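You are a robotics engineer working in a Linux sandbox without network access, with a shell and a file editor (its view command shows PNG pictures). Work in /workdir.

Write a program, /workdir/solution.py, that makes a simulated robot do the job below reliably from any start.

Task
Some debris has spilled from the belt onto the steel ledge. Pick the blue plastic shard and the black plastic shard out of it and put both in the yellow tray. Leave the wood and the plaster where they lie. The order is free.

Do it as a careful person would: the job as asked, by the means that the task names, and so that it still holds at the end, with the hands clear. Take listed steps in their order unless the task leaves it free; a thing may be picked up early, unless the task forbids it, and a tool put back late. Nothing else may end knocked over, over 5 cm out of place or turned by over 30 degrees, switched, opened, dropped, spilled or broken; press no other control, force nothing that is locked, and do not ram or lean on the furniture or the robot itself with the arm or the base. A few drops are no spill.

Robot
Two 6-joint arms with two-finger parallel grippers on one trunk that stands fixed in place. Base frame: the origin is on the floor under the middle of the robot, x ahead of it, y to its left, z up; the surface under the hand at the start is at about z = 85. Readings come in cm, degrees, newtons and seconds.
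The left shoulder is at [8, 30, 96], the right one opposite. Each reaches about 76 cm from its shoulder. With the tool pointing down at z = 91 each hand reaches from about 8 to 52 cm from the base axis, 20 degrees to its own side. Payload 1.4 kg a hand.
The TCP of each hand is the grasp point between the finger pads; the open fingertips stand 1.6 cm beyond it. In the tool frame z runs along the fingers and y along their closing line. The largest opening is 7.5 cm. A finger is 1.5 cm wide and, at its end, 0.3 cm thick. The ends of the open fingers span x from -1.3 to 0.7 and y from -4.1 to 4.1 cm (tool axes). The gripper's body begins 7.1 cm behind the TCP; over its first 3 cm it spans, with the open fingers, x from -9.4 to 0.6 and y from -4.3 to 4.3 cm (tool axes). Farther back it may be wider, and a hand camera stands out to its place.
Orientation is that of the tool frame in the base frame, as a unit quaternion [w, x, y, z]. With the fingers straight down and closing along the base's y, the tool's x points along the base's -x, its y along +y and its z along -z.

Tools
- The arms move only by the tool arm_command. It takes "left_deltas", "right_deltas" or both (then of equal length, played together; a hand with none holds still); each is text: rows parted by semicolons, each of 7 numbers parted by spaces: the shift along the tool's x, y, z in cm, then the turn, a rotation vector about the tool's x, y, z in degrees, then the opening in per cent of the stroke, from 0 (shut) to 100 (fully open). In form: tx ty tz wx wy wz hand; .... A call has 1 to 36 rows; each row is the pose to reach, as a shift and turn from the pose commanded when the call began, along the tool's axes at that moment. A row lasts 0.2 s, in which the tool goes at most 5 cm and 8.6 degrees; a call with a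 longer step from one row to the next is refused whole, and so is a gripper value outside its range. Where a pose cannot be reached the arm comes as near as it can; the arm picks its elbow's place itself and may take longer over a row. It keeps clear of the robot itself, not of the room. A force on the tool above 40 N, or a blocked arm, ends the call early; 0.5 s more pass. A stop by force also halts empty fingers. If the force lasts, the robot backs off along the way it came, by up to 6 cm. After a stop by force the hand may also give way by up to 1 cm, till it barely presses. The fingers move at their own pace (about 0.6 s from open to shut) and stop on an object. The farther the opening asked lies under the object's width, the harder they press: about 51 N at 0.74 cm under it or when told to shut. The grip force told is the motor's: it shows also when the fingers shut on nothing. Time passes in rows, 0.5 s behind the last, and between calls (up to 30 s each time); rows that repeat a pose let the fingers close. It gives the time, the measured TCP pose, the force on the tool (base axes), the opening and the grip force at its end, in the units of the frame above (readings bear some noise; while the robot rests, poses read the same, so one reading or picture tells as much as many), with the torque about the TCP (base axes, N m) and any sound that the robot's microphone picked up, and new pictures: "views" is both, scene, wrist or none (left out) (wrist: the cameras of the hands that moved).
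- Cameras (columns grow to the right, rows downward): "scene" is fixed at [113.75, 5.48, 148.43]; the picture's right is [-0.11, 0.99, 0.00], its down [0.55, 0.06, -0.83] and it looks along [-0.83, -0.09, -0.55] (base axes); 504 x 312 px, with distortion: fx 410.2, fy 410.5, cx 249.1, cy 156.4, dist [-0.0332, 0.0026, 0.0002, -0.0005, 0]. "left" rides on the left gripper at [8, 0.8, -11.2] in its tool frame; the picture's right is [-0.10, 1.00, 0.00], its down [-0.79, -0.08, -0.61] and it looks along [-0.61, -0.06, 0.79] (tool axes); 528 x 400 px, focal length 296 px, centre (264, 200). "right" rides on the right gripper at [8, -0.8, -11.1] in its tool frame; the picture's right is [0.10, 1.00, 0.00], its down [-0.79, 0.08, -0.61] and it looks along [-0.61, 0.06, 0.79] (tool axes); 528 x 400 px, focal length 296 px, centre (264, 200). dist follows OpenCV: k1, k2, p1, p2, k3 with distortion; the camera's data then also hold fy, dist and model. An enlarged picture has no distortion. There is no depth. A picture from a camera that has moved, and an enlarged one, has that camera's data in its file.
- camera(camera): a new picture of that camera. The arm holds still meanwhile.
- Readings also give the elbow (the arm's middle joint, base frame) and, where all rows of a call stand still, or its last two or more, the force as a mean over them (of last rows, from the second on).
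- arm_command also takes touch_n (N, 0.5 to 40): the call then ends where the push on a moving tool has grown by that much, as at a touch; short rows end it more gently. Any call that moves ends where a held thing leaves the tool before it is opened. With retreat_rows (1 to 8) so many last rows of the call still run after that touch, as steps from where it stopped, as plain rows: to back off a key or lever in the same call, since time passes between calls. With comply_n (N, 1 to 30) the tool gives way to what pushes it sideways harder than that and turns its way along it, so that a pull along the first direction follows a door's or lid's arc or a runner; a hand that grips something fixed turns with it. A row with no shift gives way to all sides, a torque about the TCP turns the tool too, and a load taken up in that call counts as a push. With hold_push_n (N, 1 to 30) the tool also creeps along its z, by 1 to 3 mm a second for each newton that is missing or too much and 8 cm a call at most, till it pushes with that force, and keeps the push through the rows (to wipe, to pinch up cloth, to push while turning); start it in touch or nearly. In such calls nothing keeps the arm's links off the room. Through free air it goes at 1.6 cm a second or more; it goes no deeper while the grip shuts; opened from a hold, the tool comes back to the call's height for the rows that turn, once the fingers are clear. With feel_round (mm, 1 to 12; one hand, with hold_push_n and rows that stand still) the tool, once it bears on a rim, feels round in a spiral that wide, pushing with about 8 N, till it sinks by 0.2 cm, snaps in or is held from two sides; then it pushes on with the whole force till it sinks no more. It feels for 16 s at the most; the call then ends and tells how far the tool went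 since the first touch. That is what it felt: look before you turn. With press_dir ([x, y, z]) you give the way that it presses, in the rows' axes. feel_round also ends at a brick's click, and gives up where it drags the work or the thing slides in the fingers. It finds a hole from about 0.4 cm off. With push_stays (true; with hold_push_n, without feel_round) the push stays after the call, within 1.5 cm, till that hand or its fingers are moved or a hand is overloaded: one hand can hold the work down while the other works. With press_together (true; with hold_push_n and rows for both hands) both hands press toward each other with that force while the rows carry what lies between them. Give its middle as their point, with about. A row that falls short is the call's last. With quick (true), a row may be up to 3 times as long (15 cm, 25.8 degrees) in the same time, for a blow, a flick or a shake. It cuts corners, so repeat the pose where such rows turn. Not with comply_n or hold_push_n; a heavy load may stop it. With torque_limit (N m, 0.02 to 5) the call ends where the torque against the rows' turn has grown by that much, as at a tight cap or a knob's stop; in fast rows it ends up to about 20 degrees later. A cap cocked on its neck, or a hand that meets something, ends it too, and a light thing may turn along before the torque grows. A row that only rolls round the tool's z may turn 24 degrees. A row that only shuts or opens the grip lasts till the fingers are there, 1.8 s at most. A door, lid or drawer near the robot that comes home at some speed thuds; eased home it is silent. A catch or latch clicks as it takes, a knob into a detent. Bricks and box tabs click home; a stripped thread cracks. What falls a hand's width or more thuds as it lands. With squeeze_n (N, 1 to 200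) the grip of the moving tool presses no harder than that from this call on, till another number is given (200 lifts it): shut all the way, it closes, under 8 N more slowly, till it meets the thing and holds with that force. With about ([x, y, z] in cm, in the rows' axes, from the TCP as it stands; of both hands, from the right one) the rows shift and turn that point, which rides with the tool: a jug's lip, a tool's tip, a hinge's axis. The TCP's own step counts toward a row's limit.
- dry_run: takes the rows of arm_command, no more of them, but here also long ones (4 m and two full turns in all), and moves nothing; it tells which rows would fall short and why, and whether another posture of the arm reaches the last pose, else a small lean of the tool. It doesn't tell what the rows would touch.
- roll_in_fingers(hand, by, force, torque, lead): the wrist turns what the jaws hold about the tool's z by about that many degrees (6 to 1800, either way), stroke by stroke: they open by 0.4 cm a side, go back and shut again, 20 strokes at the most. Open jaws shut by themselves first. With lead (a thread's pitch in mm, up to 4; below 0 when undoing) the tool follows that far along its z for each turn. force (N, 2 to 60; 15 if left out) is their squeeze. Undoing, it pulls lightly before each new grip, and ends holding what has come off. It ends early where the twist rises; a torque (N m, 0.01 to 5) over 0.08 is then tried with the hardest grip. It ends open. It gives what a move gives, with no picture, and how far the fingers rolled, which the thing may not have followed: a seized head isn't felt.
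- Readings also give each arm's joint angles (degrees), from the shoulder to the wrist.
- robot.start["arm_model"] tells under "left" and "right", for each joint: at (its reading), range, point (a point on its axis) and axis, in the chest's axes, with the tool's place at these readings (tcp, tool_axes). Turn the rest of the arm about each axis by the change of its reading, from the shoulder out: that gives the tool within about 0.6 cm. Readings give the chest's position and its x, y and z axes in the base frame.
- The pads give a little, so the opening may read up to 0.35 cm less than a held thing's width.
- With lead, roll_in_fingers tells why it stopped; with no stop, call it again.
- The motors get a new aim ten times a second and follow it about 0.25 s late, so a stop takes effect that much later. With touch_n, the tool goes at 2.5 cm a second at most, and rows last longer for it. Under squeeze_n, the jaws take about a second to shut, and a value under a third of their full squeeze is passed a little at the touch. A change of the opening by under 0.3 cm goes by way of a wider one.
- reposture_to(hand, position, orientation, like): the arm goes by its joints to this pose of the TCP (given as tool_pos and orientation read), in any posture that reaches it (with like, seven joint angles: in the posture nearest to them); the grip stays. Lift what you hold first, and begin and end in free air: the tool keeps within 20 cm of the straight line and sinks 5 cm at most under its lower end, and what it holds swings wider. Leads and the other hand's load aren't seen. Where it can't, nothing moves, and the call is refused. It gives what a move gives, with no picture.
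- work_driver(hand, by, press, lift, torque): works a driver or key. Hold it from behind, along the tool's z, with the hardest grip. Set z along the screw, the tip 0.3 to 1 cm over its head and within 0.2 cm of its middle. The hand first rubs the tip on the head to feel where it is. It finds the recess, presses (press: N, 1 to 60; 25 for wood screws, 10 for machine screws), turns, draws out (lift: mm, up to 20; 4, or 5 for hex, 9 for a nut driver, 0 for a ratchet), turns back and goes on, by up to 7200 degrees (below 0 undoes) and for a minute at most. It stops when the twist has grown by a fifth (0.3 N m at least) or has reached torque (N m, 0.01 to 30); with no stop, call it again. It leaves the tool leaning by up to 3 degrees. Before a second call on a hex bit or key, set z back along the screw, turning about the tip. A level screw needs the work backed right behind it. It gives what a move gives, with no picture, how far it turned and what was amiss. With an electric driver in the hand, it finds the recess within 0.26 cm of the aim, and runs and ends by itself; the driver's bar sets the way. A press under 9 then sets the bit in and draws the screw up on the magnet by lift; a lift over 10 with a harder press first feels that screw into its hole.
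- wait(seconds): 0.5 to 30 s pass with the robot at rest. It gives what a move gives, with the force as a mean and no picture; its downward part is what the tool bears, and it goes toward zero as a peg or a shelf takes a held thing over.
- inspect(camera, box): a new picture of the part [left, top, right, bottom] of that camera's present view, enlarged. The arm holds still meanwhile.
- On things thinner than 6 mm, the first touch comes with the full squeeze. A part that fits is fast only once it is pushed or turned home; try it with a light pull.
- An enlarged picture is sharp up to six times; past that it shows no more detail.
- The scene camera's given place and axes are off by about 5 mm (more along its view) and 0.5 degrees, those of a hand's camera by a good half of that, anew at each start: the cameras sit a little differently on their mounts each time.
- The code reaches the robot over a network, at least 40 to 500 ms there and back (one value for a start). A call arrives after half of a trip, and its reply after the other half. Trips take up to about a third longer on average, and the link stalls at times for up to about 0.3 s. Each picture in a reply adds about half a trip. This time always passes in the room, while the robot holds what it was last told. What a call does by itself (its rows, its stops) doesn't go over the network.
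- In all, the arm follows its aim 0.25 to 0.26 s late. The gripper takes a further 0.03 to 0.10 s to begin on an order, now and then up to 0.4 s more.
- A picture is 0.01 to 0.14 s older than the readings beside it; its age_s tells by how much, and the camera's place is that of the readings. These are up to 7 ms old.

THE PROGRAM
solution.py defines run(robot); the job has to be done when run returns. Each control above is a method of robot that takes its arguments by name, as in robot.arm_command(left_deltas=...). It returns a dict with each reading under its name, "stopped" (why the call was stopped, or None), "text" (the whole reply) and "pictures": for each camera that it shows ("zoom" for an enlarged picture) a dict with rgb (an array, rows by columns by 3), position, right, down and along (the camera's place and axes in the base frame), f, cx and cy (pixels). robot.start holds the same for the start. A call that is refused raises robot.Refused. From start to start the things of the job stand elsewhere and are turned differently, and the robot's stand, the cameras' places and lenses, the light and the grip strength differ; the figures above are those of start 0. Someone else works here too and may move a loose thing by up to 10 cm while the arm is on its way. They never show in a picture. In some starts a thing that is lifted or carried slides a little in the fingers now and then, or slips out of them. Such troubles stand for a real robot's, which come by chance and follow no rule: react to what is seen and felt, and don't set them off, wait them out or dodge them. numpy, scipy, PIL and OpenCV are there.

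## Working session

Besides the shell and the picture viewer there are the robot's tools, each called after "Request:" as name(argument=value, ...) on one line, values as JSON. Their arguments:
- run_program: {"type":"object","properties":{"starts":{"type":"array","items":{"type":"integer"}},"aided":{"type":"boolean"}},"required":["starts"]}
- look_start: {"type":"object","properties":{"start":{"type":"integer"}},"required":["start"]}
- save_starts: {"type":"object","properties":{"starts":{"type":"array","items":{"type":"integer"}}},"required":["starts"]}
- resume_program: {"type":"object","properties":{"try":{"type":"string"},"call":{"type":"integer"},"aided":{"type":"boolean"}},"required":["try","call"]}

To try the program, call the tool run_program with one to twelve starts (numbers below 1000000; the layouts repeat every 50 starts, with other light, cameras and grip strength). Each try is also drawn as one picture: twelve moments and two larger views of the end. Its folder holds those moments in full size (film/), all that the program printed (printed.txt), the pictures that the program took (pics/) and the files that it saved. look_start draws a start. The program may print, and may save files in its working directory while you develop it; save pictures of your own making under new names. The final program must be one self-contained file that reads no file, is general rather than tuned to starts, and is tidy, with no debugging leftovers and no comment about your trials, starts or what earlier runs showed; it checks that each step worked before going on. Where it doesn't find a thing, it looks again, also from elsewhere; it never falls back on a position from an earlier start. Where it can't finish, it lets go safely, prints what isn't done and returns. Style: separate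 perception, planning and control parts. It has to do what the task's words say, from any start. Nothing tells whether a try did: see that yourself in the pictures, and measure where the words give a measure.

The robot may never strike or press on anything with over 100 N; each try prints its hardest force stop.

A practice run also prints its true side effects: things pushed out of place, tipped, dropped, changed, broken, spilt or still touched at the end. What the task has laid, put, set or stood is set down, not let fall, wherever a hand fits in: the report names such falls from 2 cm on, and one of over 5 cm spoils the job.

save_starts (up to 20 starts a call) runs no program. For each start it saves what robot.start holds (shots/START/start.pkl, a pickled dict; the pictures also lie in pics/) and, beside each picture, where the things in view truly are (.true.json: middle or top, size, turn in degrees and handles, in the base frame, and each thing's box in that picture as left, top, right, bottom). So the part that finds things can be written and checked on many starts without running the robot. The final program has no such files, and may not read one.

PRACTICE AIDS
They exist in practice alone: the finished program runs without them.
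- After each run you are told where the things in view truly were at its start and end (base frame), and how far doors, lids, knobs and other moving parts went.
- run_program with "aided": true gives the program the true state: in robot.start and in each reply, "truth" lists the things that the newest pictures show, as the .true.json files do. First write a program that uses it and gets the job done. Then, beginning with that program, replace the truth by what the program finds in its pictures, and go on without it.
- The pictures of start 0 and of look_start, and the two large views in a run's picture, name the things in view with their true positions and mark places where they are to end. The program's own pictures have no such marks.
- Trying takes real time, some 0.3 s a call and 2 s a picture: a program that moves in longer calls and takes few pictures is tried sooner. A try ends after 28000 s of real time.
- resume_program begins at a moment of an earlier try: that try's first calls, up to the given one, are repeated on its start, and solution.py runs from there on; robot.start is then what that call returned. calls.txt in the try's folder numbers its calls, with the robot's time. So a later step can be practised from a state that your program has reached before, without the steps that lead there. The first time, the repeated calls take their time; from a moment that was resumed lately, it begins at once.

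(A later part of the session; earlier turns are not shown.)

```bash
cd /workdir; cat src/38_eyes.py src/40_plan.py
```

```text
class Eyes:
    """Turns the robot's replies into calibrated pictures, and keeps track of the tray."""

    def __init__(self, chains):
        self.chains = chains
        self.tracker = Tracker()
        self.mounts = {hand: Mount() for hand in chains}

    @property
    def tray(self):
        return self.tracker.tray

    def pictures(self, reply, calibrate):
        """The reply's pictures by camera. With calibrate they also update tray and arm models."""
        pictures = [Picture.read(camera, data) for camera, data in reply["pictures"].items()]
        for picture in pictures:
            if (hand := picture.camera) in self.mounts:
                self.mounts[hand].update(picture, tool_reading(reply, hand), reply[f"{hand}_width"])
        pictures = [self.prepared(picture, reply) for picture in pictures]
        if calibrate:
            self.tracker.update(pictures)
            for hand, chain in self.chains.items():
                chain.error = self.tracker.error(hand)
        return {p.camera: p.corrected(self.tracker.error(p.camera)) for p in pictures}

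    def enlarged(self, reply, hand, zoom):
        """The picture of an enlarged part of a hand's view, with the readings of `reply`."""
        picture = self.prepared(Picture.read(hand, zoom["pictures"]["zoom"]), reply)
        return picture.corrected(self.tracker.error(hand))

    def prepared(self, picture, reply):
        """The picture with the robot masked out and a hand's camera placed on its mount."""
        solids = []
        for hand, chain in self.chains.items():
            pose, opening = tool_reading(reply, hand), reply[f"{hand}_width"]
            _, _, joints, axes = chain.as_read(joint_reading(reply, hand)[None, chain.live])
            parts = pose.place(hand_parts(opening).reshape(-1, 8, 3))
            if hand == picture.camera:
                solids += list(parts[:-3])      # all but the wrist and the camera itself
                picture = replace(picture, pivot=pose.position, hinges=axes[0, 3:],
                                  position=picture.position + pose.axes @ self.mounts[hand].shift)
            else:
                ball = 4.5 * np.r_[np.eye(3), -np.eye(3)]
                solids += [*parts, *(np.r_[a + ball, b + ball] for a, b in pairwise(joints[0]))]
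        return replace(picture, hidden=picture.covering(solids, 5))


def tool_reading(reply, hand):
    w, x, y, z = reply[f"{hand}_orientation"]
    return Pose(np.array(reply[f"{hand}_tool_pos"], float),
                Rotation.from_quat([x, y, z, w]).as_matrix())


def joint_reading(reply, hand):
    return np.array(reply[f"{hand}_joint angles"], float)


# ================================================================================== planning

TRAVEL_Z = LEDGE_Z + TRAY_HEIGHT + 3.5          # height of the fingertips over the tray
ABOVE = 3.5                                     # the last and first way at a thing is upright
PITCHES = np.array([0, 4, 8, 16, 24, 30, 35, 40, -4, -10, -16, -25])
HARD = 30.0                                     # the cost of a grasp that can hardly be made
NARROW = 0.5                                    # the opening for looking and for sliding
GIVE = 1.5                                      # the soft joints take up this much of a slide
NUDGE = 45                                      # a push at one end turns a shard by this much
PARK = (33, 42, 103, 0, 16)                     # x, y, z, yaw and pitch of the left hand
SURVEYS = ([(35, 40, 104, 0, 10), (35, 22, 104, 0, 10), (46, 30, 102, 0, 10)],
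           [(50, 24, 101, -45, 20), (40, 48, 102, 0, 10), (29, 30, 102, 0, 5)],
           [(50, 8, 101, 0, 20), (52, 40, 101, 0, 25), (29, 10, 102, 0, 5)])
IN_VIEW = np.array([1.8, 0.0, 9.9])             # seen whole above the fingers (tool frame)
CAMERA = np.array([8.0, 0.0, -11.2])


def station(hand, x, y, z, yaw, pitch):
    """A pose given for the left hand, mirrored for the right one."""
    return Pose(np.array([x, SIDES[hand] * y, z], float), tool_axes(SIDES[hand] * yaw, pitch))


def leant(axes, direction, angle):
    """Tool axes leant so that fingers that pointed down point toward this level direction."""
    return turn(angle * np.cross(unit(direction), UP)) @ axes if angle else axes


def shortfall(value, wanted):
    return np.maximum(np.subtract(wanted, value), 0)


@dataclass(frozen=True)
class Bite:
    """How fingers that close across a yaw meet a thing."""
    yaw: float
    point: np.ndarray           # between the pads
    width: float
    wedge: float                # squeezes the thing out; above zero where it widens along the yaw
    skew: float                 # closing turns the thing by this much
    cost: float = 0.0


def bite_at(polygon, yaw, offset):
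    """The bite at this offset from a polygon's middle, or None beyond its end."""
    middle = centroid(polygon)
    local = (polygon - middle) @ spin(yaw)
    stations = offset + TIP_HALF_WIDTH * np.linspace(-0.8, 0.8, 3)
    a, b = local, np.roll(local, -1, axis=0)
    with np.errstate(divide="ignore", invalid="ignore"):
        share = (stations[:, None] - a[:, 0]) / (b[:, 0] - a[:, 0])
        crossings = a[:, 1] + share * (b[:, 1] - a[:, 1])
    crossed = (share >= 0) & (share <= 1)
    if not crossed.any(axis=1).all():
        return None
    sides = np.array([np.where(crossed, crossings, np.inf).min(axis=1),
                      np.where(crossed, crossings, -np.inf).max(axis=1)])
    slopes = np.degrees(np.arctan(np.diff(sides) / np.diff(stations)))
    bend = np.abs(np.diff(slopes)).min() / 2    # between two corners the polygon has no rest
    low, high = sides[0].min(), sides[1].max()
    point = middle + spin(yaw) @ [offset, (low + high) / 2]
    wedge = (slopes[1] - slopes[0]).mean() / 2
    return Bite(yaw, point, high - low, wedge, abs(slopes.mean()) + bend)


def shard_bites(shard):
    """Bites across the shard near its middle that hold even if the fingers land a little off."""
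    kind, bites = shard.kind, []
    offsets = kind.length * np.linspace(-0.42, 0.42, 13)
    for yaw in range(-150, 151, 6):
        row = [bite_at(shard.outline, yaw, offset) for offset in offsets]
        safe = [bite is not None and abs(bite.wedge) < kind.wedge for bite in row]
        for k, bite in enumerate(row[1:-1], 1):
            if all(safe[k - 1:k + 2]) and bite.width < kind.width + 1.3 and bite.skew < 40:
                cost = 0.03 * bite.wedge ** 2 + 0.012 * bite.skew ** 2 + offsets[k] ** 2
                bites.append(replace(bite, cost=cost + 0.01 * abs(yaw)))
    return sorted(bites, key=attrgetter("cost"))


def widest_bite(border, yaw):
    """The bite at the place where a ragged border is widest, so that no slope drives it out."""
    along, across = ((border - centroid(border)) @ spin(yaw)).T
    spans = across[:, None] - across - np.abs(along[:, None] - along)
    offset = 0.85 * along[list(np.unravel_index(np.argmax(spans), spans.shape))].mean()
    held = across[np.abs(along - offset) < TIP_HALF_WIDTH]
    point = centroid(border) + spin(yaw) @ [offset, (held.min() + held.max()) / 2]
    return Bite(yaw, point, np.ptp(held), wedge=np.sign(offset), skew=0.0)


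def wood_bites(shard):
    """Bites across the wood, best the narrowest way, in which a finger stands on the shard so
    that this stays below."""
    widths = np.array([widest_bite(shard.wood, yaw).width for yaw in range(180)])
    extra = widths - widths.min()
    ways = np.flatnonzero((widths == minimum_filter1d(widths, 71, mode="wrap")) & (extra < 0.25))
    bites = []
    for way, back, skew in product(ways, (0, 180), range(-15, 16, 5)):
        bite = widest_bite(shard.wood, way - back + skew)
        fingers = bite.point + np.outer([1, -1], spin(bite.yaw)[:, 1]) * (bite.width / 2 + 0.7)
        footing = -polygon_distance(shard.outline, fingers).min()
        if shard.kind is NO_SHARD:
            footing = np.inf
        if footing > 0 and abs(bite.yaw) <= 150:
            cost = 7 * (extra[way] > 0) + 0.05 * skew ** 2 + 30 * shortfall(footing, 0.4)
            bites.append(replace(bite, skew=abs(skew), cost=cost + 0.01 * abs(bite.yaw)))
    return sorted(bites, key=attrgetter("cost"))


@dataclass(frozen=True)
class Catch:
    """The ways to grip one thing."""
    bites: list                 # best first
    surface: float              # the level on which the fingertips stand
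    margin: float               # between the thing and each open finger
    leans: tuple                # as in Kind

    def opening(self, bite):
        return round(bite.width + 2 * self.margin, 1)

    def pitches(self, bite, pitches):
        """Those of the pitches that suit a bite, and their costs.

        A thin thing shoots out of leaning pads that meet its wider end with their raised corner.
        """
        steepest, contrary = self.leans
        spare = contrary - pitches * np.sign(bite.wedge)
        fit = (np.abs(pitches) <= steepest) & (spare >= 0)
        return pitches[fit], (pitch_cost(pitches, steepest) + 0.3 * shortfall(spare, 4))[fit]


def wood_catch(shard):
    return Catch(wood_bites(shard), shard.top, 0.65, WOOD_LEANS)


def catches(shard):
    """What is to be gripped, in its order: any wood on the shard, then the shard itself."""
    own = Catch(shard_bites(shard), shard.level, 0.9, shard.kind.leans)
    return [own] if shard.wood is None else [wood_catch(shard), own]


def biting(point, level, yaw, pitch):
    """The pose that brings the pads to a bite. Leaning pads touch a little beyond their toe."""
    tip = point - 0.3 * np.sign(pitch) * spin(yaw)[:, 0]
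    return Pose.with_tip(at_height(tip, level), tool_axes(yaw, pitch))


def pitch_cost(pitch, steepest):
    return 5 * np.square(pitch / steepest) + 0.1 * shortfall(pitch, 0)


def low_points(pose, opening):
    """The parts of the hand that reach down among the debris, as seen from above."""
    points = pose.place(hand_points(opening))
    return points[points[:, 2] < pose.tip[2] + DEBRIS_HEIGHT + 0.2, :2]


def crowding(pose, opening, clutter):
    """Cost of the hand coming near the clutter."""
    distances = np.linalg.norm(low_points(pose, opening)[:, None] - clutter, axis=-1)
    return 40 * shortfall(distances.min(initial=9), 0.6)


def swept(polygon, shift):
    return hull(np.r_[polygon, polygon + shift])


def slide_toward(shard, shift):
    """A stroke along the shift, so short that the fingertips, which creep on the shard, stay on
    it and over ground that has been seen."""
    longest = min(np.linalg.norm(shift) + GIVE, 3 + shard.kind.width)
    slides = np.outer(np.linspace(longest, 2 * GIVE, 10), unit(shift))
    seen = polygon_distance(shard.field, shard.middle + slides) < -1.5
    return slides[np.argmax(seen) if seen.any() else -1]


def press_point(shard, slide):
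    """Where fingertips that creep along as they slide the shard stay on it, and off its wood."""
    middle = shard.middle
    spots = np.linspace(middle, rim_of(shard.outline, 24)[0], 8).reshape(-1, 2)
    way = spots[:, None] + np.outer([-0.1, 0.15], slide)
    costs = np.linalg.norm(spots - middle, axis=1)
    costs += 10 * shortfall(-polygon_distance(shard.outline, way), 0.7).sum(axis=1)
    if shard.wood is not None:
        costs += 5 * shortfall(polygon_distance(hull(shard.wood), way), 1.6).sum(axis=1)
    return at_height(way[np.argmin(costs), 0], shard.top)


def lies_at(wood, home):
    """Whether the wood lies near enough to its border `home`, and much the same way round."""
    near = np.linalg.norm(centroid(wood) - centroid(home)) < 4.1
    return near and abs(turn_between(wood, home)) < 21


@dataclass(frozen=True)
class Landing:
    """Where the fingertips come down, how wide they stand and by how much they may miss."""
    pose: Pose
    opening: float
    leeway: float
    cost: float
    width: float = None         # of what they are to grip
    slide: np.ndarray = None    # or else they move the shard by a level stroke of this much
    on_top: bool = False        # pressing on the shard, rather than pushing at its side


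class Planner:
    """Chooses poses and routes for one arm that are within reach and clear of the tray."""

    def __init__(self, chain, tray, shunned):
        self.chain, self.tray = chain, tray
        self.shunned = shunned                  # tool axes that have just been tried in vain

    def gaps(self, places, frames, points):
        """For each pose, how near the points (tool frame) come to the tray and to the debris."""
        cloud = places[:, None] + points @ frames.transpose(0, 2, 1)
        over_debris = cloud[..., 2].min(axis=1) - LEDGE_Z - DEBRIS_HEIGHT
        if self.tray is None:
            return np.full(len(places), np.inf), over_debris
        return self.tray.clearance(cloud).min(axis=1), over_debris

    def strain(self, poses, points, rise=ABOVE):
        """Cost of coming down to each pose: infinite out of reach or on the tray's walls."""
        gap = self.gaps(np.array([p.position for p in poses]), np.array([p.axes for p in poses]),
                        points)[0]
        room = np.where(gap > 0.3, np.inf, -1)
        for height in {rise, 0}:
            if len(left := np.flatnonzero(room > 2)):
                reach = self.chain.room([poses[k].shifted(height * UP) for k in left])
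                room[left] = np.minimum(room[left], reach)
        cost = 0.25 * shortfall(room, 7) ** 2 + 4 * shortfall(gap, 1.8) ** 2
        return np.where(room > 2, cost, np.inf)

    def hidden_share(self, poses, points):
        """For each pose, the share of the points that the tray hides from the hand's camera."""
        if self.tray is None:
            return np.zeros(len(poses))
        rays = np.linspace(points, np.array([[pose.place(CAMERA)] for pose in poses]), 30)
        return (self.tray.clearance(rays) < 0).any(axis=0).mean(axis=1)

    def repetition(self, poses, reach):
        """Cost of each pose for having much the same axes as one that was tried in vain."""
        frames = np.array([pose.axes for pose in poses])
        return sum(8 * shortfall(np.linalg.norm(frames - axes, axis=(1, 2)), reach)
                   for axes in self.shunned)

    def views(self, target):
        """Poses that show the target's surroundings steeply and past the tray, best first."""
        poses, costs = [], []
        for yaw, pitch, farther in product(range(-90, 91, 30), range(-10, 41, 10), (0, 3, 6)):
            axes = tool_axes(yaw, pitch)
            sight = axes @ (IN_VIEW - CAMERA)
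            poses.append(Pose(target - axes @ IN_VIEW - farther * unit(sight), axes))
            slant = np.degrees(np.arccos(-unit(sight)[2]))
            costs.append(0.2 * slant + 0.015 * abs(yaw) + 0.3 * farther)
        costs += self.strain(poses, hand_points(NARROW), rise=0) + self.repetition(poses, 1.4)
        costs += 25 * self.hidden_share(poses, circle(target, 4.5) + UP / 2)
        return [poses[k] for k in np.argsort(costs) if np.isfinite(costs[k])]

    def landing_costs(self, poses, opening, shard, shifts=(0, 0)):
        """Cost of each pose as a place to come down at the shard, with the shard in sight."""
        rim = rim_of(shard.outline, 12)[0] + np.reshape(shifts, (-1, 1, 2))
        hidden = self.hidden_share(poses, at_height(rim, shard.top))
        costs = np.where(hidden < 0.35, 15 * hidden, np.inf) + self.repetition(poses, 0.7)
        return costs + self.strain(poses, hand_points(opening))

    def landing(self, shard, slides_made=0):
        """The next landing: a grasp of the shard or of the wood on it, or a slide that makes
        these easier. None if there is none. Each slide made counts against a further one."""
        ahead, toll = catches(shard), 2.5 + 0.4 * slides_made ** 2
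        grasps = [self.grasp(shard, catch) for catch in ahead]
        costs = [HARD if grasp is None else grasp.cost for grasp in grasps]
        options = [] if grasps[0] is None else [replace(grasps[0], cost=sum(costs))]
        if max(costs) > toll + 4:
            options += self.slides(shard, ahead, toll)
        if not options:                         # the belt's edge and grain look like clutter
            beyond = shard.clutter[:, 0] > shard.outline[:, 0].min() - 1
            options = self.slides(replace(shard, clutter=shard.clutter[~beyond]), ahead, toll)
        return min(options or self.nudges(shard), key=attrgetter("cost"), default=None)

    def grasp(self, shard, catch):
        """The best landing for a catch, or None."""
        grasps = []
        for bite in catch.bites:
            if any(grasp.cost < bite.cost for grasp in grasps):
                break
            opening, (pitches, costs) = catch.opening(bite), catch.pitches(bite, PITCHES)
            poses = [biting(bite.point, catch.surface, bite.yaw, pitch) for pitch in pitches]
            costs = costs + self.landing_costs(poses, opening, shard)
            if np.isfinite(costs.min()):
                pose = poses[np.argmin(costs)]
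                cost = bite.cost + costs.min() + crowding(pose, opening, shard.clutter)
                grasps.append(Landing(pose, opening, catch.margin - 0.35, cost, bite.width))
        return min(grasps, key=attrgetter("cost"), default=None)

    def free_shifts(self, shard):
        """Level shifts along which the shard meets neither clutter nor tray."""
        shifts = []
        for angle in range(0, 360, 20):
            for reach in (1.5, 3, 4.5, 6, 8, 10, 13):
                shift = reach * spin(angle)[0]
                clear = polygon_distance(swept(shard.outline, shift), shard.clutter)
                now = polygon_distance(shard.outline, shard.clutter)
                if (np.any(clear < np.minimum(0.7, now - 0.05))
                        or self.tray.outside(shard.outline + shift).min() < 0):
                    break
                shifts.append(shift)
        return shifts

    def shifted_costs(self, shard, catch, shifts):
        """The cost of the catch after each of these shifts of the shard, roughly."""
        bites, best = [], np.full(len(shifts), HARD)
        for bite in catch.bites:
            if len(bites) < 8 and all(abs(bite.yaw - other.yaw) > 8 for other in bites):
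                bites.append(bite)
        for bite in bites:
            opening = catch.opening(bite)
            for pitch, cost in zip(*catch.pitches(bite, np.array([0, 8, 16, 30]))):
                poses = [biting(bite.point + shift, catch.surface, bite.yaw, pitch)
                         for shift in shifts]
                costs = bite.cost + cost + self.landing_costs(poses, opening, shard, shifts)
                for k in np.flatnonzero(costs < best):
                    best[k] = min(best[k], costs[k] + crowding(poses[k], opening, shard.clutter))
        return best

    def slides(self, shard, ahead, toll):
        """Strokes that draw the shard toward where the catches ahead are easy."""
        if not (shifts := self.free_shifts(shard)):
            return []
        costs = np.array([self.shifted_costs(shard, catch, shifts) for catch in ahead])
        totals = costs.sum(axis=0) + toll + 0.5 * np.linalg.norm(shifts, axis=1)
        strokes = []
        for k in [k for k in np.argsort(totals) if costs[0, k] < HARD][:5]:
            slide = slide_toward(shard, shifts[k])
            strokes += self.strokes(shard, press_point(shard, slide), slide, totals[k])
        return [replace(stroke, on_top=True) for stroke in strokes]

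    def nudges(self, shard):
        """Pushes at an end of the shard that turn it to lie more across the arm's reach.

        Upright fingers reach farthest when they close along the reach.
        """
        length, strokes = shard.kind.length, []
        outward = unit(shard.middle - self.chain.points[0, :2])
        for yaw, side in product(heading(shard.outline) + np.array([0, 180]), (1, -1)):
            end = bite_at(shard.outline, yaw, length / 3)
            if end is None or abs(end.wedge) > 22:
                continue
            along, across = spin(yaw).T
            pivot, swing = shard.middle - 0.4 * length * along, spin(side * NUDGE)
            contact = end.point - side * across * end.width / 2
            push = swing @ (contact - pivot) + pivot - contact
            tip = contact - 1.5 * unit(push)
            turned = (shard.outline - pivot) @ swing.T + pivot
            needed = hull(np.r_[shard.outline, turned, circle(tip, 0.7)[:, :2]])
            if self.tray.outside(needed).min() > 0:
                clear = polygon_distance(needed, shard.clutter).min(initial=9)
                cost = 10 * abs(swing @ along @ outward) + 20 * shortfall(clear, 0.5)
                strokes += self.strokes(shard, at_height(tip, shard.level), push + unit(push), cost)
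        return strokes

    def strokes(self, shard, tip, slide, cost):
        """The easiest landing for a level stroke from the tip, in a list; or an empty list."""
        stances = list(product(range(-150, 151, 15), PITCHES))
        poses = [Pose.with_tip(tip, tool_axes(*stance)) for stance in stances]
        ends = [pose.shifted(at_height(slide, 0)) for pose in poses]
        strain = np.maximum(self.landing_costs(poses, NARROW, shard),
                            self.strain(ends, hand_points(NARROW)))
        awkward = [0.01 * abs(yaw) + pitch_cost(pitch, 55) for yaw, pitch in stances]
        if np.isinf(strain[best := np.argmin(strain + awkward)]):
            return []
        return [Landing(poses[best], NARROW, 0.4, cost + 0.2 * strain[best], slide=slide)]

    def wood_shifts(self, shard, home):
        """Shifts of the wood's outline `home` that keep it clear of the shard, of the room that
        the next step will take and of the clutter, and what each of them costs."""
        def gap(polygon):
            return np.minimum(polygon_distance(polygon, home + shifts[:, None]).min(axis=1),
                              polygon_distance(home, polygon - shifts[:, None]).min(axis=1))

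        shifts = np.array([reach * spin(angle)[0] for reach in np.arange(0.1, 3.7, 0.25)
                           for angle in range(0, 360, 15)])
        clear = [polygon_distance(home + shift, shard.clutter).min(initial=9) for shift in shifts]
        costs = 6 * np.linalg.norm(shifts, axis=1) + 20 * shortfall(clear, 0.4)
        if shard.kind is NO_SHARD:
            return shifts, costs
        needed = shard.outline
        if (later := self.landing(replace(shard, wood=None))) is not None:
            needed = (hull(low_points(later.pose, later.opening)) if later.slide is None
                      else swept(shard.outline, later.slide))
        costs += 12 * shortfall(gap(shard.outline), 1.0) + 15 * shortfall(gap(needed), 0.9)
        free = gap(shard.outline) > 0.5
        return shifts[free], costs[free]

    def wood_rest(self, shard, home, held, opening):
        """Where a hand that takes the wood at the pose `held` is to lay it down.

        That is as near as may be to its border `home`. A turn too wide for the wrist is made
        in part.
        """
        shifts, shift_costs = self.wood_shifts(shard, hull(home))
        angle = turn_between(shard.wood, home)
        middle = at_height(centroid(home), shard.level)
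        to_tip = at_height(held.tip[:2] - centroid(shard.wood), 0)
        outward = at_height(middle - self.chain.points[0], 0)
        poses, costs = [], []
        for left, lean in product(np.arange(0, abs(angle) + 1, 35), (0, 8, 16)):
            back = turn([0, 0, angle - np.sign(angle) * left])
            axes = leant(back @ held.axes, outward, lean)
            poses += [Pose.with_tip(middle + back @ to_tip + shift, axes)
                      for shift in at_height(shifts, 0)]
            costs += list(shift_costs + 0.25 * lean + 0.6 * left)
        if poses:
            costs = costs + self.strain(poses, hand_points(opening))
            for k in np.flatnonzero(np.isfinite(costs)):
                costs[k] += crowding(poses[k], opening, shard.clutter)
            if np.isfinite(costs.min()):
                return poses[np.argmin(costs)]
        raise Setback("there is no room to lay the wood down")

    def run_up(self, pose, points):
        """A short level offset across the arm's reach, to the side with more room."""
        sides = np.outer([1, -1], unit(np.cross(UP, pose.tip - self.chain.points[0])))
        return sides[np.argmax(self.gaps(pose.position + sides, pose.axes[None], points)[0])]

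    def tray_place(self, held, load, others):
        """A pose that lays the load (tool frame) in the tray, apart from the others.

        If it can, the hand keeps the pitch of the pose `held`. A far tray calls for it to be
        turned aside and leant outward.
        """
        kept = round(np.degrees(np.arcsin(-held.axes[2, 0])))
        spots = np.array(list(product(np.linspace(-11, 11, 11), np.linspace(-6.6, 6.6, 7))))
        tips = at_height(self.tray.centre + spots @ spin(self.tray.yaw).T, TRAY_FLOOR_Z)
        tips = tips[np.argsort(np.linalg.norm(tips - self.chain.points[0], axis=1))[:45]]
        best = (np.inf, None)
        for leans, pitches in ([0], [kept]), ([0], [0, 8, 16, 24, 32]), ([10, 20], [0, 12, 24]):
            poses, costs = [], []
            for tip, turned, lean, pitch in product(tips, range(-90, 91, 30), leans, pitches):
                outward = at_height(tip - self.chain.points[0], 0)
                yaw = round(np.degrees(np.arctan2(outward[1], outward[0]))) + turned
                poses.append(Pose.with_tip(tip, leant(tool_axes(yaw, pitch), outward, lean)))
                costs.append(0.01 * abs(turned) + 0.15 * (lean + abs(pitch - kept))
                             + 0.2 * shortfall(self.tray.inside(tip), 9))
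            laid = np.array([pose.place(load[::len(load) // 12 + 1]) for pose in poses])
            apart = np.linalg.norm(laid[:, :, None, :2] - others, axis=-1).min((1, 2), initial=9)
            costs += self.strain(poses, hand_points(4.0)) + shortfall(apart, 4) ** 2
            costs += shortfall(self.tray.inside(laid).min(axis=1), 3) ** 2
            best = min(best, (costs.min(), poses[np.argmin(costs)]), key=lambda pair: pair[0])
            if best[0] < 2.5:
                break
        if best[1] is None:
            raise Setback("no place in the tray is within reach")
        return best[1]

    def raised(self, pose):
        """A few poses at travel height over this one, leant outward if need be, nearest first."""
        outward = unit(at_height(pose.tip - self.chain.points[0], 0))
        tips = [at_height(pose.tip, max(pose.tip[2], TRAVEL_Z)) - inward * outward
                for inward in (0, 3, 7, 12)] + [pose.tip + 4 * UP]
        leans = (0, 8, 16, 26)
        poses = [Pose.with_tip(tip, leant(pose.axes, outward, lean))
                 for tip, lean in product(tips, leans)]
        usable = self.chain.room(poses).reshape(len(tips), -1) > 2.5
        return [poses[k * len(leans) + row.argmax()] for k, row in enumerate(usable) if row.any()]

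    def route(self, start, goal, points, park):
        """Joint angles at the corners of a clear way from the posture `start` to a pose."""
        here = Pose(*(part[0] for part in self.chain.forward(start[None])[:2]))
        stops = [goal, park, *self.raised(here), *self.raised(goal)]
        angles, room = self.chain.inverse(stops, self.chain.forward)
        if room[0] < 0:
            raise Setback("a pose is out of reach")
        nodes = np.r_[[start], angles]
        first, second = np.triu_indices(len(nodes), 1)
        ways = np.linspace(nodes[first], nodes[second], 20, axis=1)
        places, frames, _, _ = self.chain.forward(ways.reshape(-1, 6))
        gaps = np.minimum(*self.gaps(places, frames, points)).reshape(len(first), -1)
        length = np.abs(nodes[first] - nodes[second]).max(axis=1)
        cost = 3 + length * (1 + 3 * (shortfall(gaps, 3) ** 2).mean(axis=1))
        least = min(0.8, gaps[0, 0], gaps[0, -1]) - 0.15
        graph = np.zeros((len(nodes),) * 2)
        graph[first, second] = np.where(gaps.min(axis=1) > least, cost, 0)
        before = dijkstra(graph, directed=False, indices=1, return_predecessors=True)[1]
        if before[0] < 0:
            raise Setback("there is no clear way past the tray")
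        corners = [0]
        while corners[-1] != 1:
            corners.append(before[corners[-1]])
        return nodes[corners]
```

```bash
cd /workdir; cat src/50_control.py src/60_job.py
```

```text
# =================================================================================== control

HOVER = 2.0
ARCH = 1.5              # the hand comes down by this much at the end of each small move


class Arm:
    """Moves one arm. `aim` is its commanded pose and `load` what it holds (tool frame)."""

    def __init__(self, robot, hand):
        self.robot, self.hand = robot, hand
        self.chain = Chain(robot.start, hand)
        self.reply = robot.start
        self.aim = tool_reading(self.reply, hand)
        self.opening = min(self.width, STROKE)
        self.load = None

    @property
    def width(self):
        return self.reply[f"{self.hand}_width"]

    @property
    def angles(self):
        return joint_reading(self.reply, self.hand)[self.chain.live]

    @property
    def pose(self):
        return self.chain.true_pose(tool_reading(self.reply, self.hand), self.angles)

    @property
    def lag(self):
        """How far the fingertips stand above their aim."""
        return tool_reading(self.reply, self.hand).tip[2] - self.aim.tip[2]

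    @property
    def points(self):
        """The outer points of the hand and its load (tool frame)."""
        points = hand_points(round(max(self.width, self.opening), 1))
        return points if self.load is None else np.r_[points, self.load]

    def call(self, control, **arguments):
        try:
            return control(**arguments)
        except self.robot.Refused as refusal:
            raise Setback(f"a call was refused: {refusal}") from refusal

    def play(self, aims, **options):
        """Commands these poses one after the other, and gives the last reply."""
        for first in range(0, len(aims), 36):
            batch = aims[first:first + 36]
            rows = [np.r_[self.aim.local(aim.position), turn_vector(self.aim.axes.T @ aim.axes),
                          100 * self.opening / STROKE] for aim in batch]
            text = ";".join(" ".join(f"{number:.3f}" for number in row) for row in rows)
            self.reply = self.call(self.robot.arm_command, **{f"{self.hand}_deltas": text},
                                   **options)
            cut_short = self.reply["stopped"] or "out of reach" in self.reply["text"]
            self.aim = tool_reading(self.reply, self.hand) if cut_short else batch[-1]
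            if self.reply["stopped"]:
                raise Setback(f"a move was stopped: {self.reply['stopped']}")
        return self.reply

    def rest(self, views):
        return self.play([self.aim], views=views)

    def enlarge(self, picture, points):
        """Has the part of the hand's picture taken anew that shows these points."""
        pixels, size = picture.project(points), np.array(picture.rgb.shape[1::-1])
        box = np.clip([pixels.min(axis=0), pixels.max(axis=0)], 0, size).astype(int)
        return self.call(self.robot.inspect, camera=self.hand, box=box.ravel().tolist())

    def follow(self, corners):
        """Goes through these joint angles, evenly from one to the next."""
        aims = []
        for a, b in pairwise(corners):
            places = self.chain.as_read(np.linspace(a, b, 10))[0]
            length = np.linalg.norm(np.diff(places, axis=0), axis=1).sum()
            rows = int(max(length / 2.0, np.linalg.norm(b - a) / 4.5)) + 1
            steps = np.r_[np.linspace(a, b, rows + 1)[1:], [b]]
            aims += [Pose(*pair) for pair in zip(*self.chain.as_read(steps)[:2])]
        self.play(aims)

    def glide(self, corners, step):
        """Moves the fingertips in straight lines through these aims, and stops at each.

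        Where one on the way is out of reach, they go straight on to the last.
        """
        aims = []
        for a, b in pairwise([self.aim, *corners]):
            shift, rotation = b.tip - a.tip, turn_vector(b.axes @ a.axes.T)
            rows = int(max(np.linalg.norm(shift) / step, np.linalg.norm(rotation) / 3)) + 1
            aims += [Pose.with_tip(a.tip + share * shift, turn(share * rotation) @ a.axes)
                     for share in np.r_[np.linspace(0, 1, rows + 1)[1:], 1]]
        self.play(aims)
        if self.aim is not aims[-1] and len(corners) > 1:
            self.glide(corners[-1:], step)

    def shift(self, shift, step=0.5):
        self.glide([self.aim.shifted(shift)], step)

    def miss(self, target):
        """The level shift and the turn that would take the fingertips to the target."""
        pose = self.pose
        return at_height(target.tip - pose.tip, 0), turn_vector(target.axes @ pose.axes.T)

    def hop(self, target, run_up):
        """Moves the fingertips to the target in an arch.

        Each hop ends the same way, so that the joints' friction leaves the hand off its aim by
        the same amount, and the next hop can allow for that.
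        """
        shift, rotation = self.miss(target)
        rise = target.tip[2] - self.pose.tip[2] + self.lag
        goal = Pose.with_tip(self.aim.tip + shift + rise * UP, turn(rotation) @ self.aim.axes)
        top = goal.shifted(ARCH * UP)
        self.glide([self.aim.shifted((rise + ARCH) * UP), top.shifted(run_up), top, goal], 0.8)

    def steer(self, target, run_up):
        """Hops till the fingertips stand over the target."""
        for _ in range(3):
            shift, rotation = self.miss(target)
            if np.linalg.norm(shift) < 0.15 and np.linalg.norm(rotation) < 1:
                return
            self.hop(target, run_up)
        if np.linalg.norm(self.miss(target)[0]) > 0.9:
            raise Setback("the hand does not get to its place")

    def rise(self):
        """Goes straight up with the fingers as they are, for something may stand between them."""
        self.shift(shortfall(self.pose.tip[2], TRAVEL_Z) * UP, step=1.2)

    def lift(self):
        self.shift((ABOVE + self.lag + 0.5) * UP, step=0.8)

    def lower(self, expected, lowest):
        """Lowers the fingertips till they rest on something or reach `lowest`; tells which."""
        if (height := self.pose.tip[2] - expected - 0.4) > 0:
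            self.shift(-height * UP)
        heights = [self.pose.tip[2]]
        while heights[-1] > lowest:
            self.shift(-0.35 * UP)
            heights.append(self.pose.tip[2])
            if len(heights) > 2 and heights[-3] - heights[-1] < 0.25 or self.lag > 2.2:
                return True
        return False

    def touch_down(self, expected):
        """Sets the fingertips down lightly, and gives their height."""
        if not self.lower(expected, expected - 2):
            raise Setback("the fingers found no ground")
        return self.pose.tip[2]

    def set_fingers(self, opening, **options):
        self.opening = float(np.clip(opening, 0, STROKE))
        self.play([self.aim] * 3, **options)

    def grip(self, outline, width, force):
        """Closes on a thing of this width whose outline (base frame) lies at the fingertips.

        A small thing would shoot out of a fast, hard grip. So the squeeze starts low and rises
        to the force, or further while the ground holds the fingers back.
        """
        self.load = self.pose.local(at_height(outline, self.pose.tip[2]))
        for squeeze in (4, 7.5, 11, 16):
            self.set_fingers(0, squeeze_n=squeeze)
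            if squeeze >= force and self.width < width + 0.35:
                break
        self.check_hold()

    def check_hold(self):
        if self.width < 0.4:
            self.load = None
            raise Setback("the fingers hold nothing")

    def set_down(self, level, doubt):
        """Lowers the load on to a level that is known within `doubt`, lets it go and draws back."""
        self.lower(level, level + 0.1 - doubt)
        self.check_hold()
        self.set_fingers(self.width + 0.9)
        self.load = None
        self.lift()


# ======================================================================================= job

SHARD_SQUEEZE, WOOD_SQUEEZE = 16, 4
PRESS = 0.7             # the aim goes this much deeper to keep the fingertips on the ground
TRIES = 20              # steps, good or bad, that may be spent on one shard
WOOD_TRIES = 5
FAULTS = (Setback, ValueError, LookupError, cv2.error)  # the last three: a picture made no sense


class Job:
    def __init__(self, robot):
        self.arms = {hand: Arm(robot, hand) for hand in SIDES}
        self.eyes = Eyes({hand: arm.chain for hand, arm in self.arms.items()})
        self.eyes.pictures(robot.start, calibrate=False)
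        self.eyes.pictures({**robot.start, "pictures": {"scene": robot.start["pictures"]["scene"]}},
                           calibrate=True)
        self.busy = set(SIDES)                          # hands that are not parked
        self.surveys = cycle(SURVEYS)
        self.leads = {kind: [] for kind in SHARDS}      # where to look next, likeliest first
        self.laid = {}                                  # outlines of the shards in the tray
        self.confirmed = set()                          # seen there since the last one was laid
        self.shunned = {hand: [] for hand in SIDES}     # tool axes of landings that failed
        self.slides_made = dict.fromkeys(SHARDS, 0)
        self.wood_home = None                           # where wood lay before it was disturbed
        self.picked_at = None

    def run(self):
        for arm in self.arms.values():
            self.attempt(f"{arm.hand} hand", arm.rise)
        steps = dict.fromkeys(SHARDS, 0)
        while due := [k for k in SHARDS if k not in self.confirmed and steps[k] < TRIES]:
            kind = min(due, key=lambda k: steps[k] // 4)
            steps[kind] += 1
            self.attempt(f"{kind.colour} shard", self.advance, kind)
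        for _ in range(WOOD_TRIES):
            if self.wood_home is not None:
                self.attempt("wood", self.see_to_wood)
        for arm in self.arms.values():
            for _ in range(2):
                self.attempt(f"{arm.hand} hand", self.park, arm)
        self.report()

    def attempt(self, subject, step, *arguments):
        try:
            step(*arguments)
        except FAULTS as fault:
            print(f"{subject}: {fault}")
            self.free_hands()

    def report(self):
        for kind in SHARDS:
            print(f"the {kind.colour} shard lies in the tray" if kind in self.confirmed
                  else f"not done: the {kind.colour} shard was not seen in the tray")
        if self.wood_home is not None:
            print("not done: the wood that lay on a shard was not seen back at its place")
        for hand, arm in self.arms.items():
            if hand in self.busy or arm.load is not None:
                print(f"not done: the {hand} hand is not clear of the work")

    def advance(self, kind):
        """Looks at a shard and takes the next step that its state calls for."""
        arm, shard = self.locate(kind)
        if self.eyes.tray is None:
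            self.leads[kind] = []
            raise Setback("the tray has not been found")
        if self.eyes.tray.inside(shard.middle) > 0:
            self.laid[kind] = shard.outline
            self.confirmed.add(kind)
            return
        self.laid.pop(kind, None)
        landing = self.planner(arm).landing(shard, self.slides_made[kind])
        if landing is None:
            raise Setback("there is no way to get at it")
        shard = self.home_in(arm, shard, landing)
        if self.wood_home is None:
            self.wood_home = shard.wood
        if landing.slide is not None:
            self.slide(arm, shard, landing)
        elif shard.wood is not None:
            self.move_wood(arm, shard, landing.width)
        else:
            self.put_in_tray(arm, shard, landing.width)
        self.shunned[arm.hand].clear()

    def see_to_wood(self):
        """Looks at the wood that has been moved, and puts it back if it has strayed."""
        arm, wood = self.locate_wood()
        if lies_at(wood.wood, self.wood_home):
            self.wood_home = None
            return
        landing = self.planner(arm).grasp(wood, wood_catch(wood))
        if landing is None:
            raise Setback("there is no way to get at it")
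        self.move_wood(arm, self.home_in(arm, wood, landing), landing.width)
        self.shunned[arm.hand].clear()

    # ------------------------------------------------------------------------------ moving about

    def planner(self, arm):
        return Planner(arm.chain, self.eyes.tray, self.shunned[arm.hand])

    def go(self, arm, goal):
        park = station(arm.hand, *PARK)
        arm.follow(self.planner(arm).route(arm.angles, goal, arm.points, park))
        if arm.load is not None:
            arm.check_hold()

    def park(self, arm):
        if arm.hand in self.busy:
            self.go(arm, station(arm.hand, *PARK))
            self.busy.remove(arm.hand)

    def engage(self, hand):
        """Gives the arm of this hand, with the other one out of its way."""
        if any(arm.load is not None for arm in self.arms.values()):
            raise Setback("a hand still holds something")
        for other in self.busy - {hand}:
            self.park(self.arms[other])
        self.busy.add(hand)
        return self.arms[hand]

    def arm_for(self, place):
        """Engages the arm on the side of this place; near the middle, the one that is at work."""
        if abs(place[1]) < 8 and len(self.busy) == 1:
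            return self.engage(min(self.busy))
        return self.engage("left" if place[1] > 0 else "right")

    def free_hands(self):
        """After a setback: puts back what is still held, and lifts the hands off the ground."""
        for hand in self.busy:
            arm = self.arms[hand]
            try:
                if arm.load is not None:
                    arm.check_hold()
                    self.go(arm, self.picked_at.shifted(ABOVE * UP))
                    arm.set_down(self.picked_at.tip[2], 0.5)
            except Setback as setback:
                print(f"{hand} hand: {setback}")
            try:
                if arm.pose.tip[2] < LEDGE_Z + ABOVE - 1:
                    arm.lift()
            except Setback as setback:
                print(f"{hand} hand: {setback}")

    # ----------------------------------------------------------------------------------- looking

    def views(self, arm, place, in_vain=()):
        return Planner(arm.chain, self.eyes.tray, in_vain).views(at_height(place, LEDGE_Z))

    def look_from(self, arm, pose):
        """Pictures by the scene camera and by the hand, whose fingers are kept out of the way."""
        arm.opening = NARROW
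        self.go(arm, pose)
        return self.eyes.pictures(arm.rest("both"), calibrate=True)

    def survey(self):
        """Looks over the ledge with each hand, from other places each time, and notes leads."""
        stations, pictures = next(self.surveys), []
        for hand in SIDES:
            arm = self.engage(hand)
            for numbers in stations:
                for pose in self.planner(arm).raised(station(hand, *numbers))[:1]:
                    pictures += self.look_from(arm, pose).values()
        for kind in SHARDS:
            found = [shard for picture in pictures
                     for shard in find_shards(picture, kind, WORK_AREA, LEDGE_Z, 0.1)]
            self.leads[kind] = best_supported(found)

    def locate(self, kind):
        """A close look at a shard, and the arm that took it."""
        if not self.leads[kind]:
            self.survey()
        while self.leads[kind]:
            place = self.leads[kind].pop(0)
            arm = self.arm_for(place)
            if (shard := self.examine(arm, kind, place)) is not None:
                self.leads[kind].insert(0, shard.middle)
                return arm, shard
        raise Setback("it is not to be seen")

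    def examine(self, arm, kind, place):
        """The shard near this place, seen from close by and from other sides if need be."""
        in_vain = []
        for _ in range(3):
            for view in self.views(arm, place, in_vain)[:1]:
                picture = self.look_from(arm, view)[arm.hand]
                found = find_shards(picture, kind, around(place, 15), LEDGE_Z, 0.05)
                if found and np.linalg.norm(found[0].middle - place) > 3:
                    place = found[0].middle
                elif found and found[0].doubt < GLIMPSE:
                    zoom = arm.enlarge(picture, circle(found[0].middle, kind.length / 2 + 2.5))
                    return study(picture, self.eyes.enlarged(arm.reply, arm.hand, zoom), found[0])
                else:
                    in_vain.append(view.axes)
        return None

    def locate_wood(self):
        """A close look at the wood that has been moved, and the arm that took it."""
        middle = at_height(centroid(self.wood_home), LEDGE_Z)
        arm = self.arm_for(middle)
        for place in (middle, *circle(middle, 7)[::3]):
            for view in self.views(arm, place)[:1]:
                picture = self.look_from(arm, view)[arm.hand]
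                if (wood := find_bare_wood(picture, self.wood_home)) is not None:
                    return arm, wood
        raise Setback("it is not to be seen")

    def track(self, arm, shard, target, calibrate=False):
        """Finds the shard between the fingers again, and moves the target along with it."""
        tray = self.eyes.tray
        reply = arm.rest("both" if calibrate else "wrist")
        picture = self.eyes.pictures(reply, calibrate)[arm.hand]
        if self.eyes.tray.offset(tray) > 1.2:
            raise Setback("the tray has been moved")
        move = refind(picture, shard)
        if move is None:
            raise Setback("it is no longer where it was")
        shift = move(target.tip[:2]) - target.tip[:2]
        return shard.moved(move), target.shifted(at_height(shift, 0))

    # ---------------------------------------------------------------------------------- handling

    def home_in(self, arm, shard, landing):
        """Sets the fingertips down as planned. Gives the shard as seen from there."""
        target, arm.opening = landing.pose, landing.opening
        run_up = self.planner(arm).run_up(target, arm.points)
        self.shunned[arm.hand].append(target.axes)      # till the step has worked
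        self.go(arm, target.shifted(ABOVE * UP))
        if np.linalg.norm(arm.pose.tip - target.tip - ABOVE * UP) > 2.5:
            raise Setback("the hand did not get to its place")
        shard, target = self.track(arm, shard, target, calibrate=True)
        arm.hop(target.shifted(HOVER * UP), run_up)
        shard, target = self.track(arm, shard, target)
        arm.steer(target.shifted(HOVER * UP), run_up)
        for _ in range(4):
            rise = arm.touch_down(target.tip[2]) - target.tip[2]
            shard, target = self.track(arm, replace(shard, level=shard.level + rise),
                                       target.shifted(rise * UP))
            across = target.axes[:, 1]
            miss = arm.miss(target)[0] @ np.c_[across, np.cross(across, UP)]
            if np.abs(miss).max() < landing.leeway:
                self.picked_at = arm.pose
                return shard
            arm.hop(target.shifted(HOVER * UP), run_up)
        raise Setback("the fingers do not come down where they should")

    def slide(self, arm, shard, landing):
        """Moves the shard a little along the ledge, with any wood on it."""
        self.slides_made[shard.kind] += 1
        if landing.on_top:
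            arm.shift(-PRESS * UP)
        arm.shift(at_height(landing.slide, 0))
        self.leads[shard.kind].insert(0, shard.middle + 0.6 * landing.slide)
        arm.lift()

    def move_wood(self, arm, shard, width):
        """Lifts the wood a little and lays it down as it lay at first, or just beside."""
        planner = self.planner(arm)
        rest = planner.wood_rest(shard, self.wood_home, arm.pose, round(arm.opening, 1))
        arm.grip(shard.wood, width, WOOD_SQUEEZE)
        if np.linalg.norm(arm.miss(rest)[1]) > 35:
            arm.lift()
            self.go(arm, rest.shifted(ABOVE * UP))
        arm.hop(rest.shifted(UP), planner.run_up(rest, arm.points))
        arm.set_down(shard.level, 0.0)

    def put_in_tray(self, arm, shard, width):
        kind = shard.kind
        arm.shift(-PRESS * UP)
        arm.grip(shard.outline, width, SHARD_SQUEEZE)
        try:
            arm.lift()
            place = self.tray_place(arm)
            for _ in range(3):
                tray = self.eyes.tray
                for over in self.planner(arm).raised(place)[:1]:
                    self.go(arm, over)
                self.eyes.pictures(arm.rest("both"), calibrate=True)
                in_reach = arm.chain.room([place, place.shifted(ABOVE * UP)]).min() > 0
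                if in_reach and self.eyes.tray.offset(tray) < 1.2:
                    break
                place = self.tray_place(arm)
            self.go(arm, place.shifted(ABOVE * UP))
            self.laid[kind] = place.place(arm.load)[:, :2]
            self.confirmed.clear()
            arm.set_down(place.tip[2], 1.5)
        finally:
            self.leads[kind] = [arm.pose.tip[:2], shard.middle]

    def tray_place(self, arm):
        others = np.concatenate([np.zeros((0, 2)), *self.laid.values()])
        return self.planner(arm).tray_place(self.picked_at, arm.load, others)


def run(robot):
    Job(robot).run()
```

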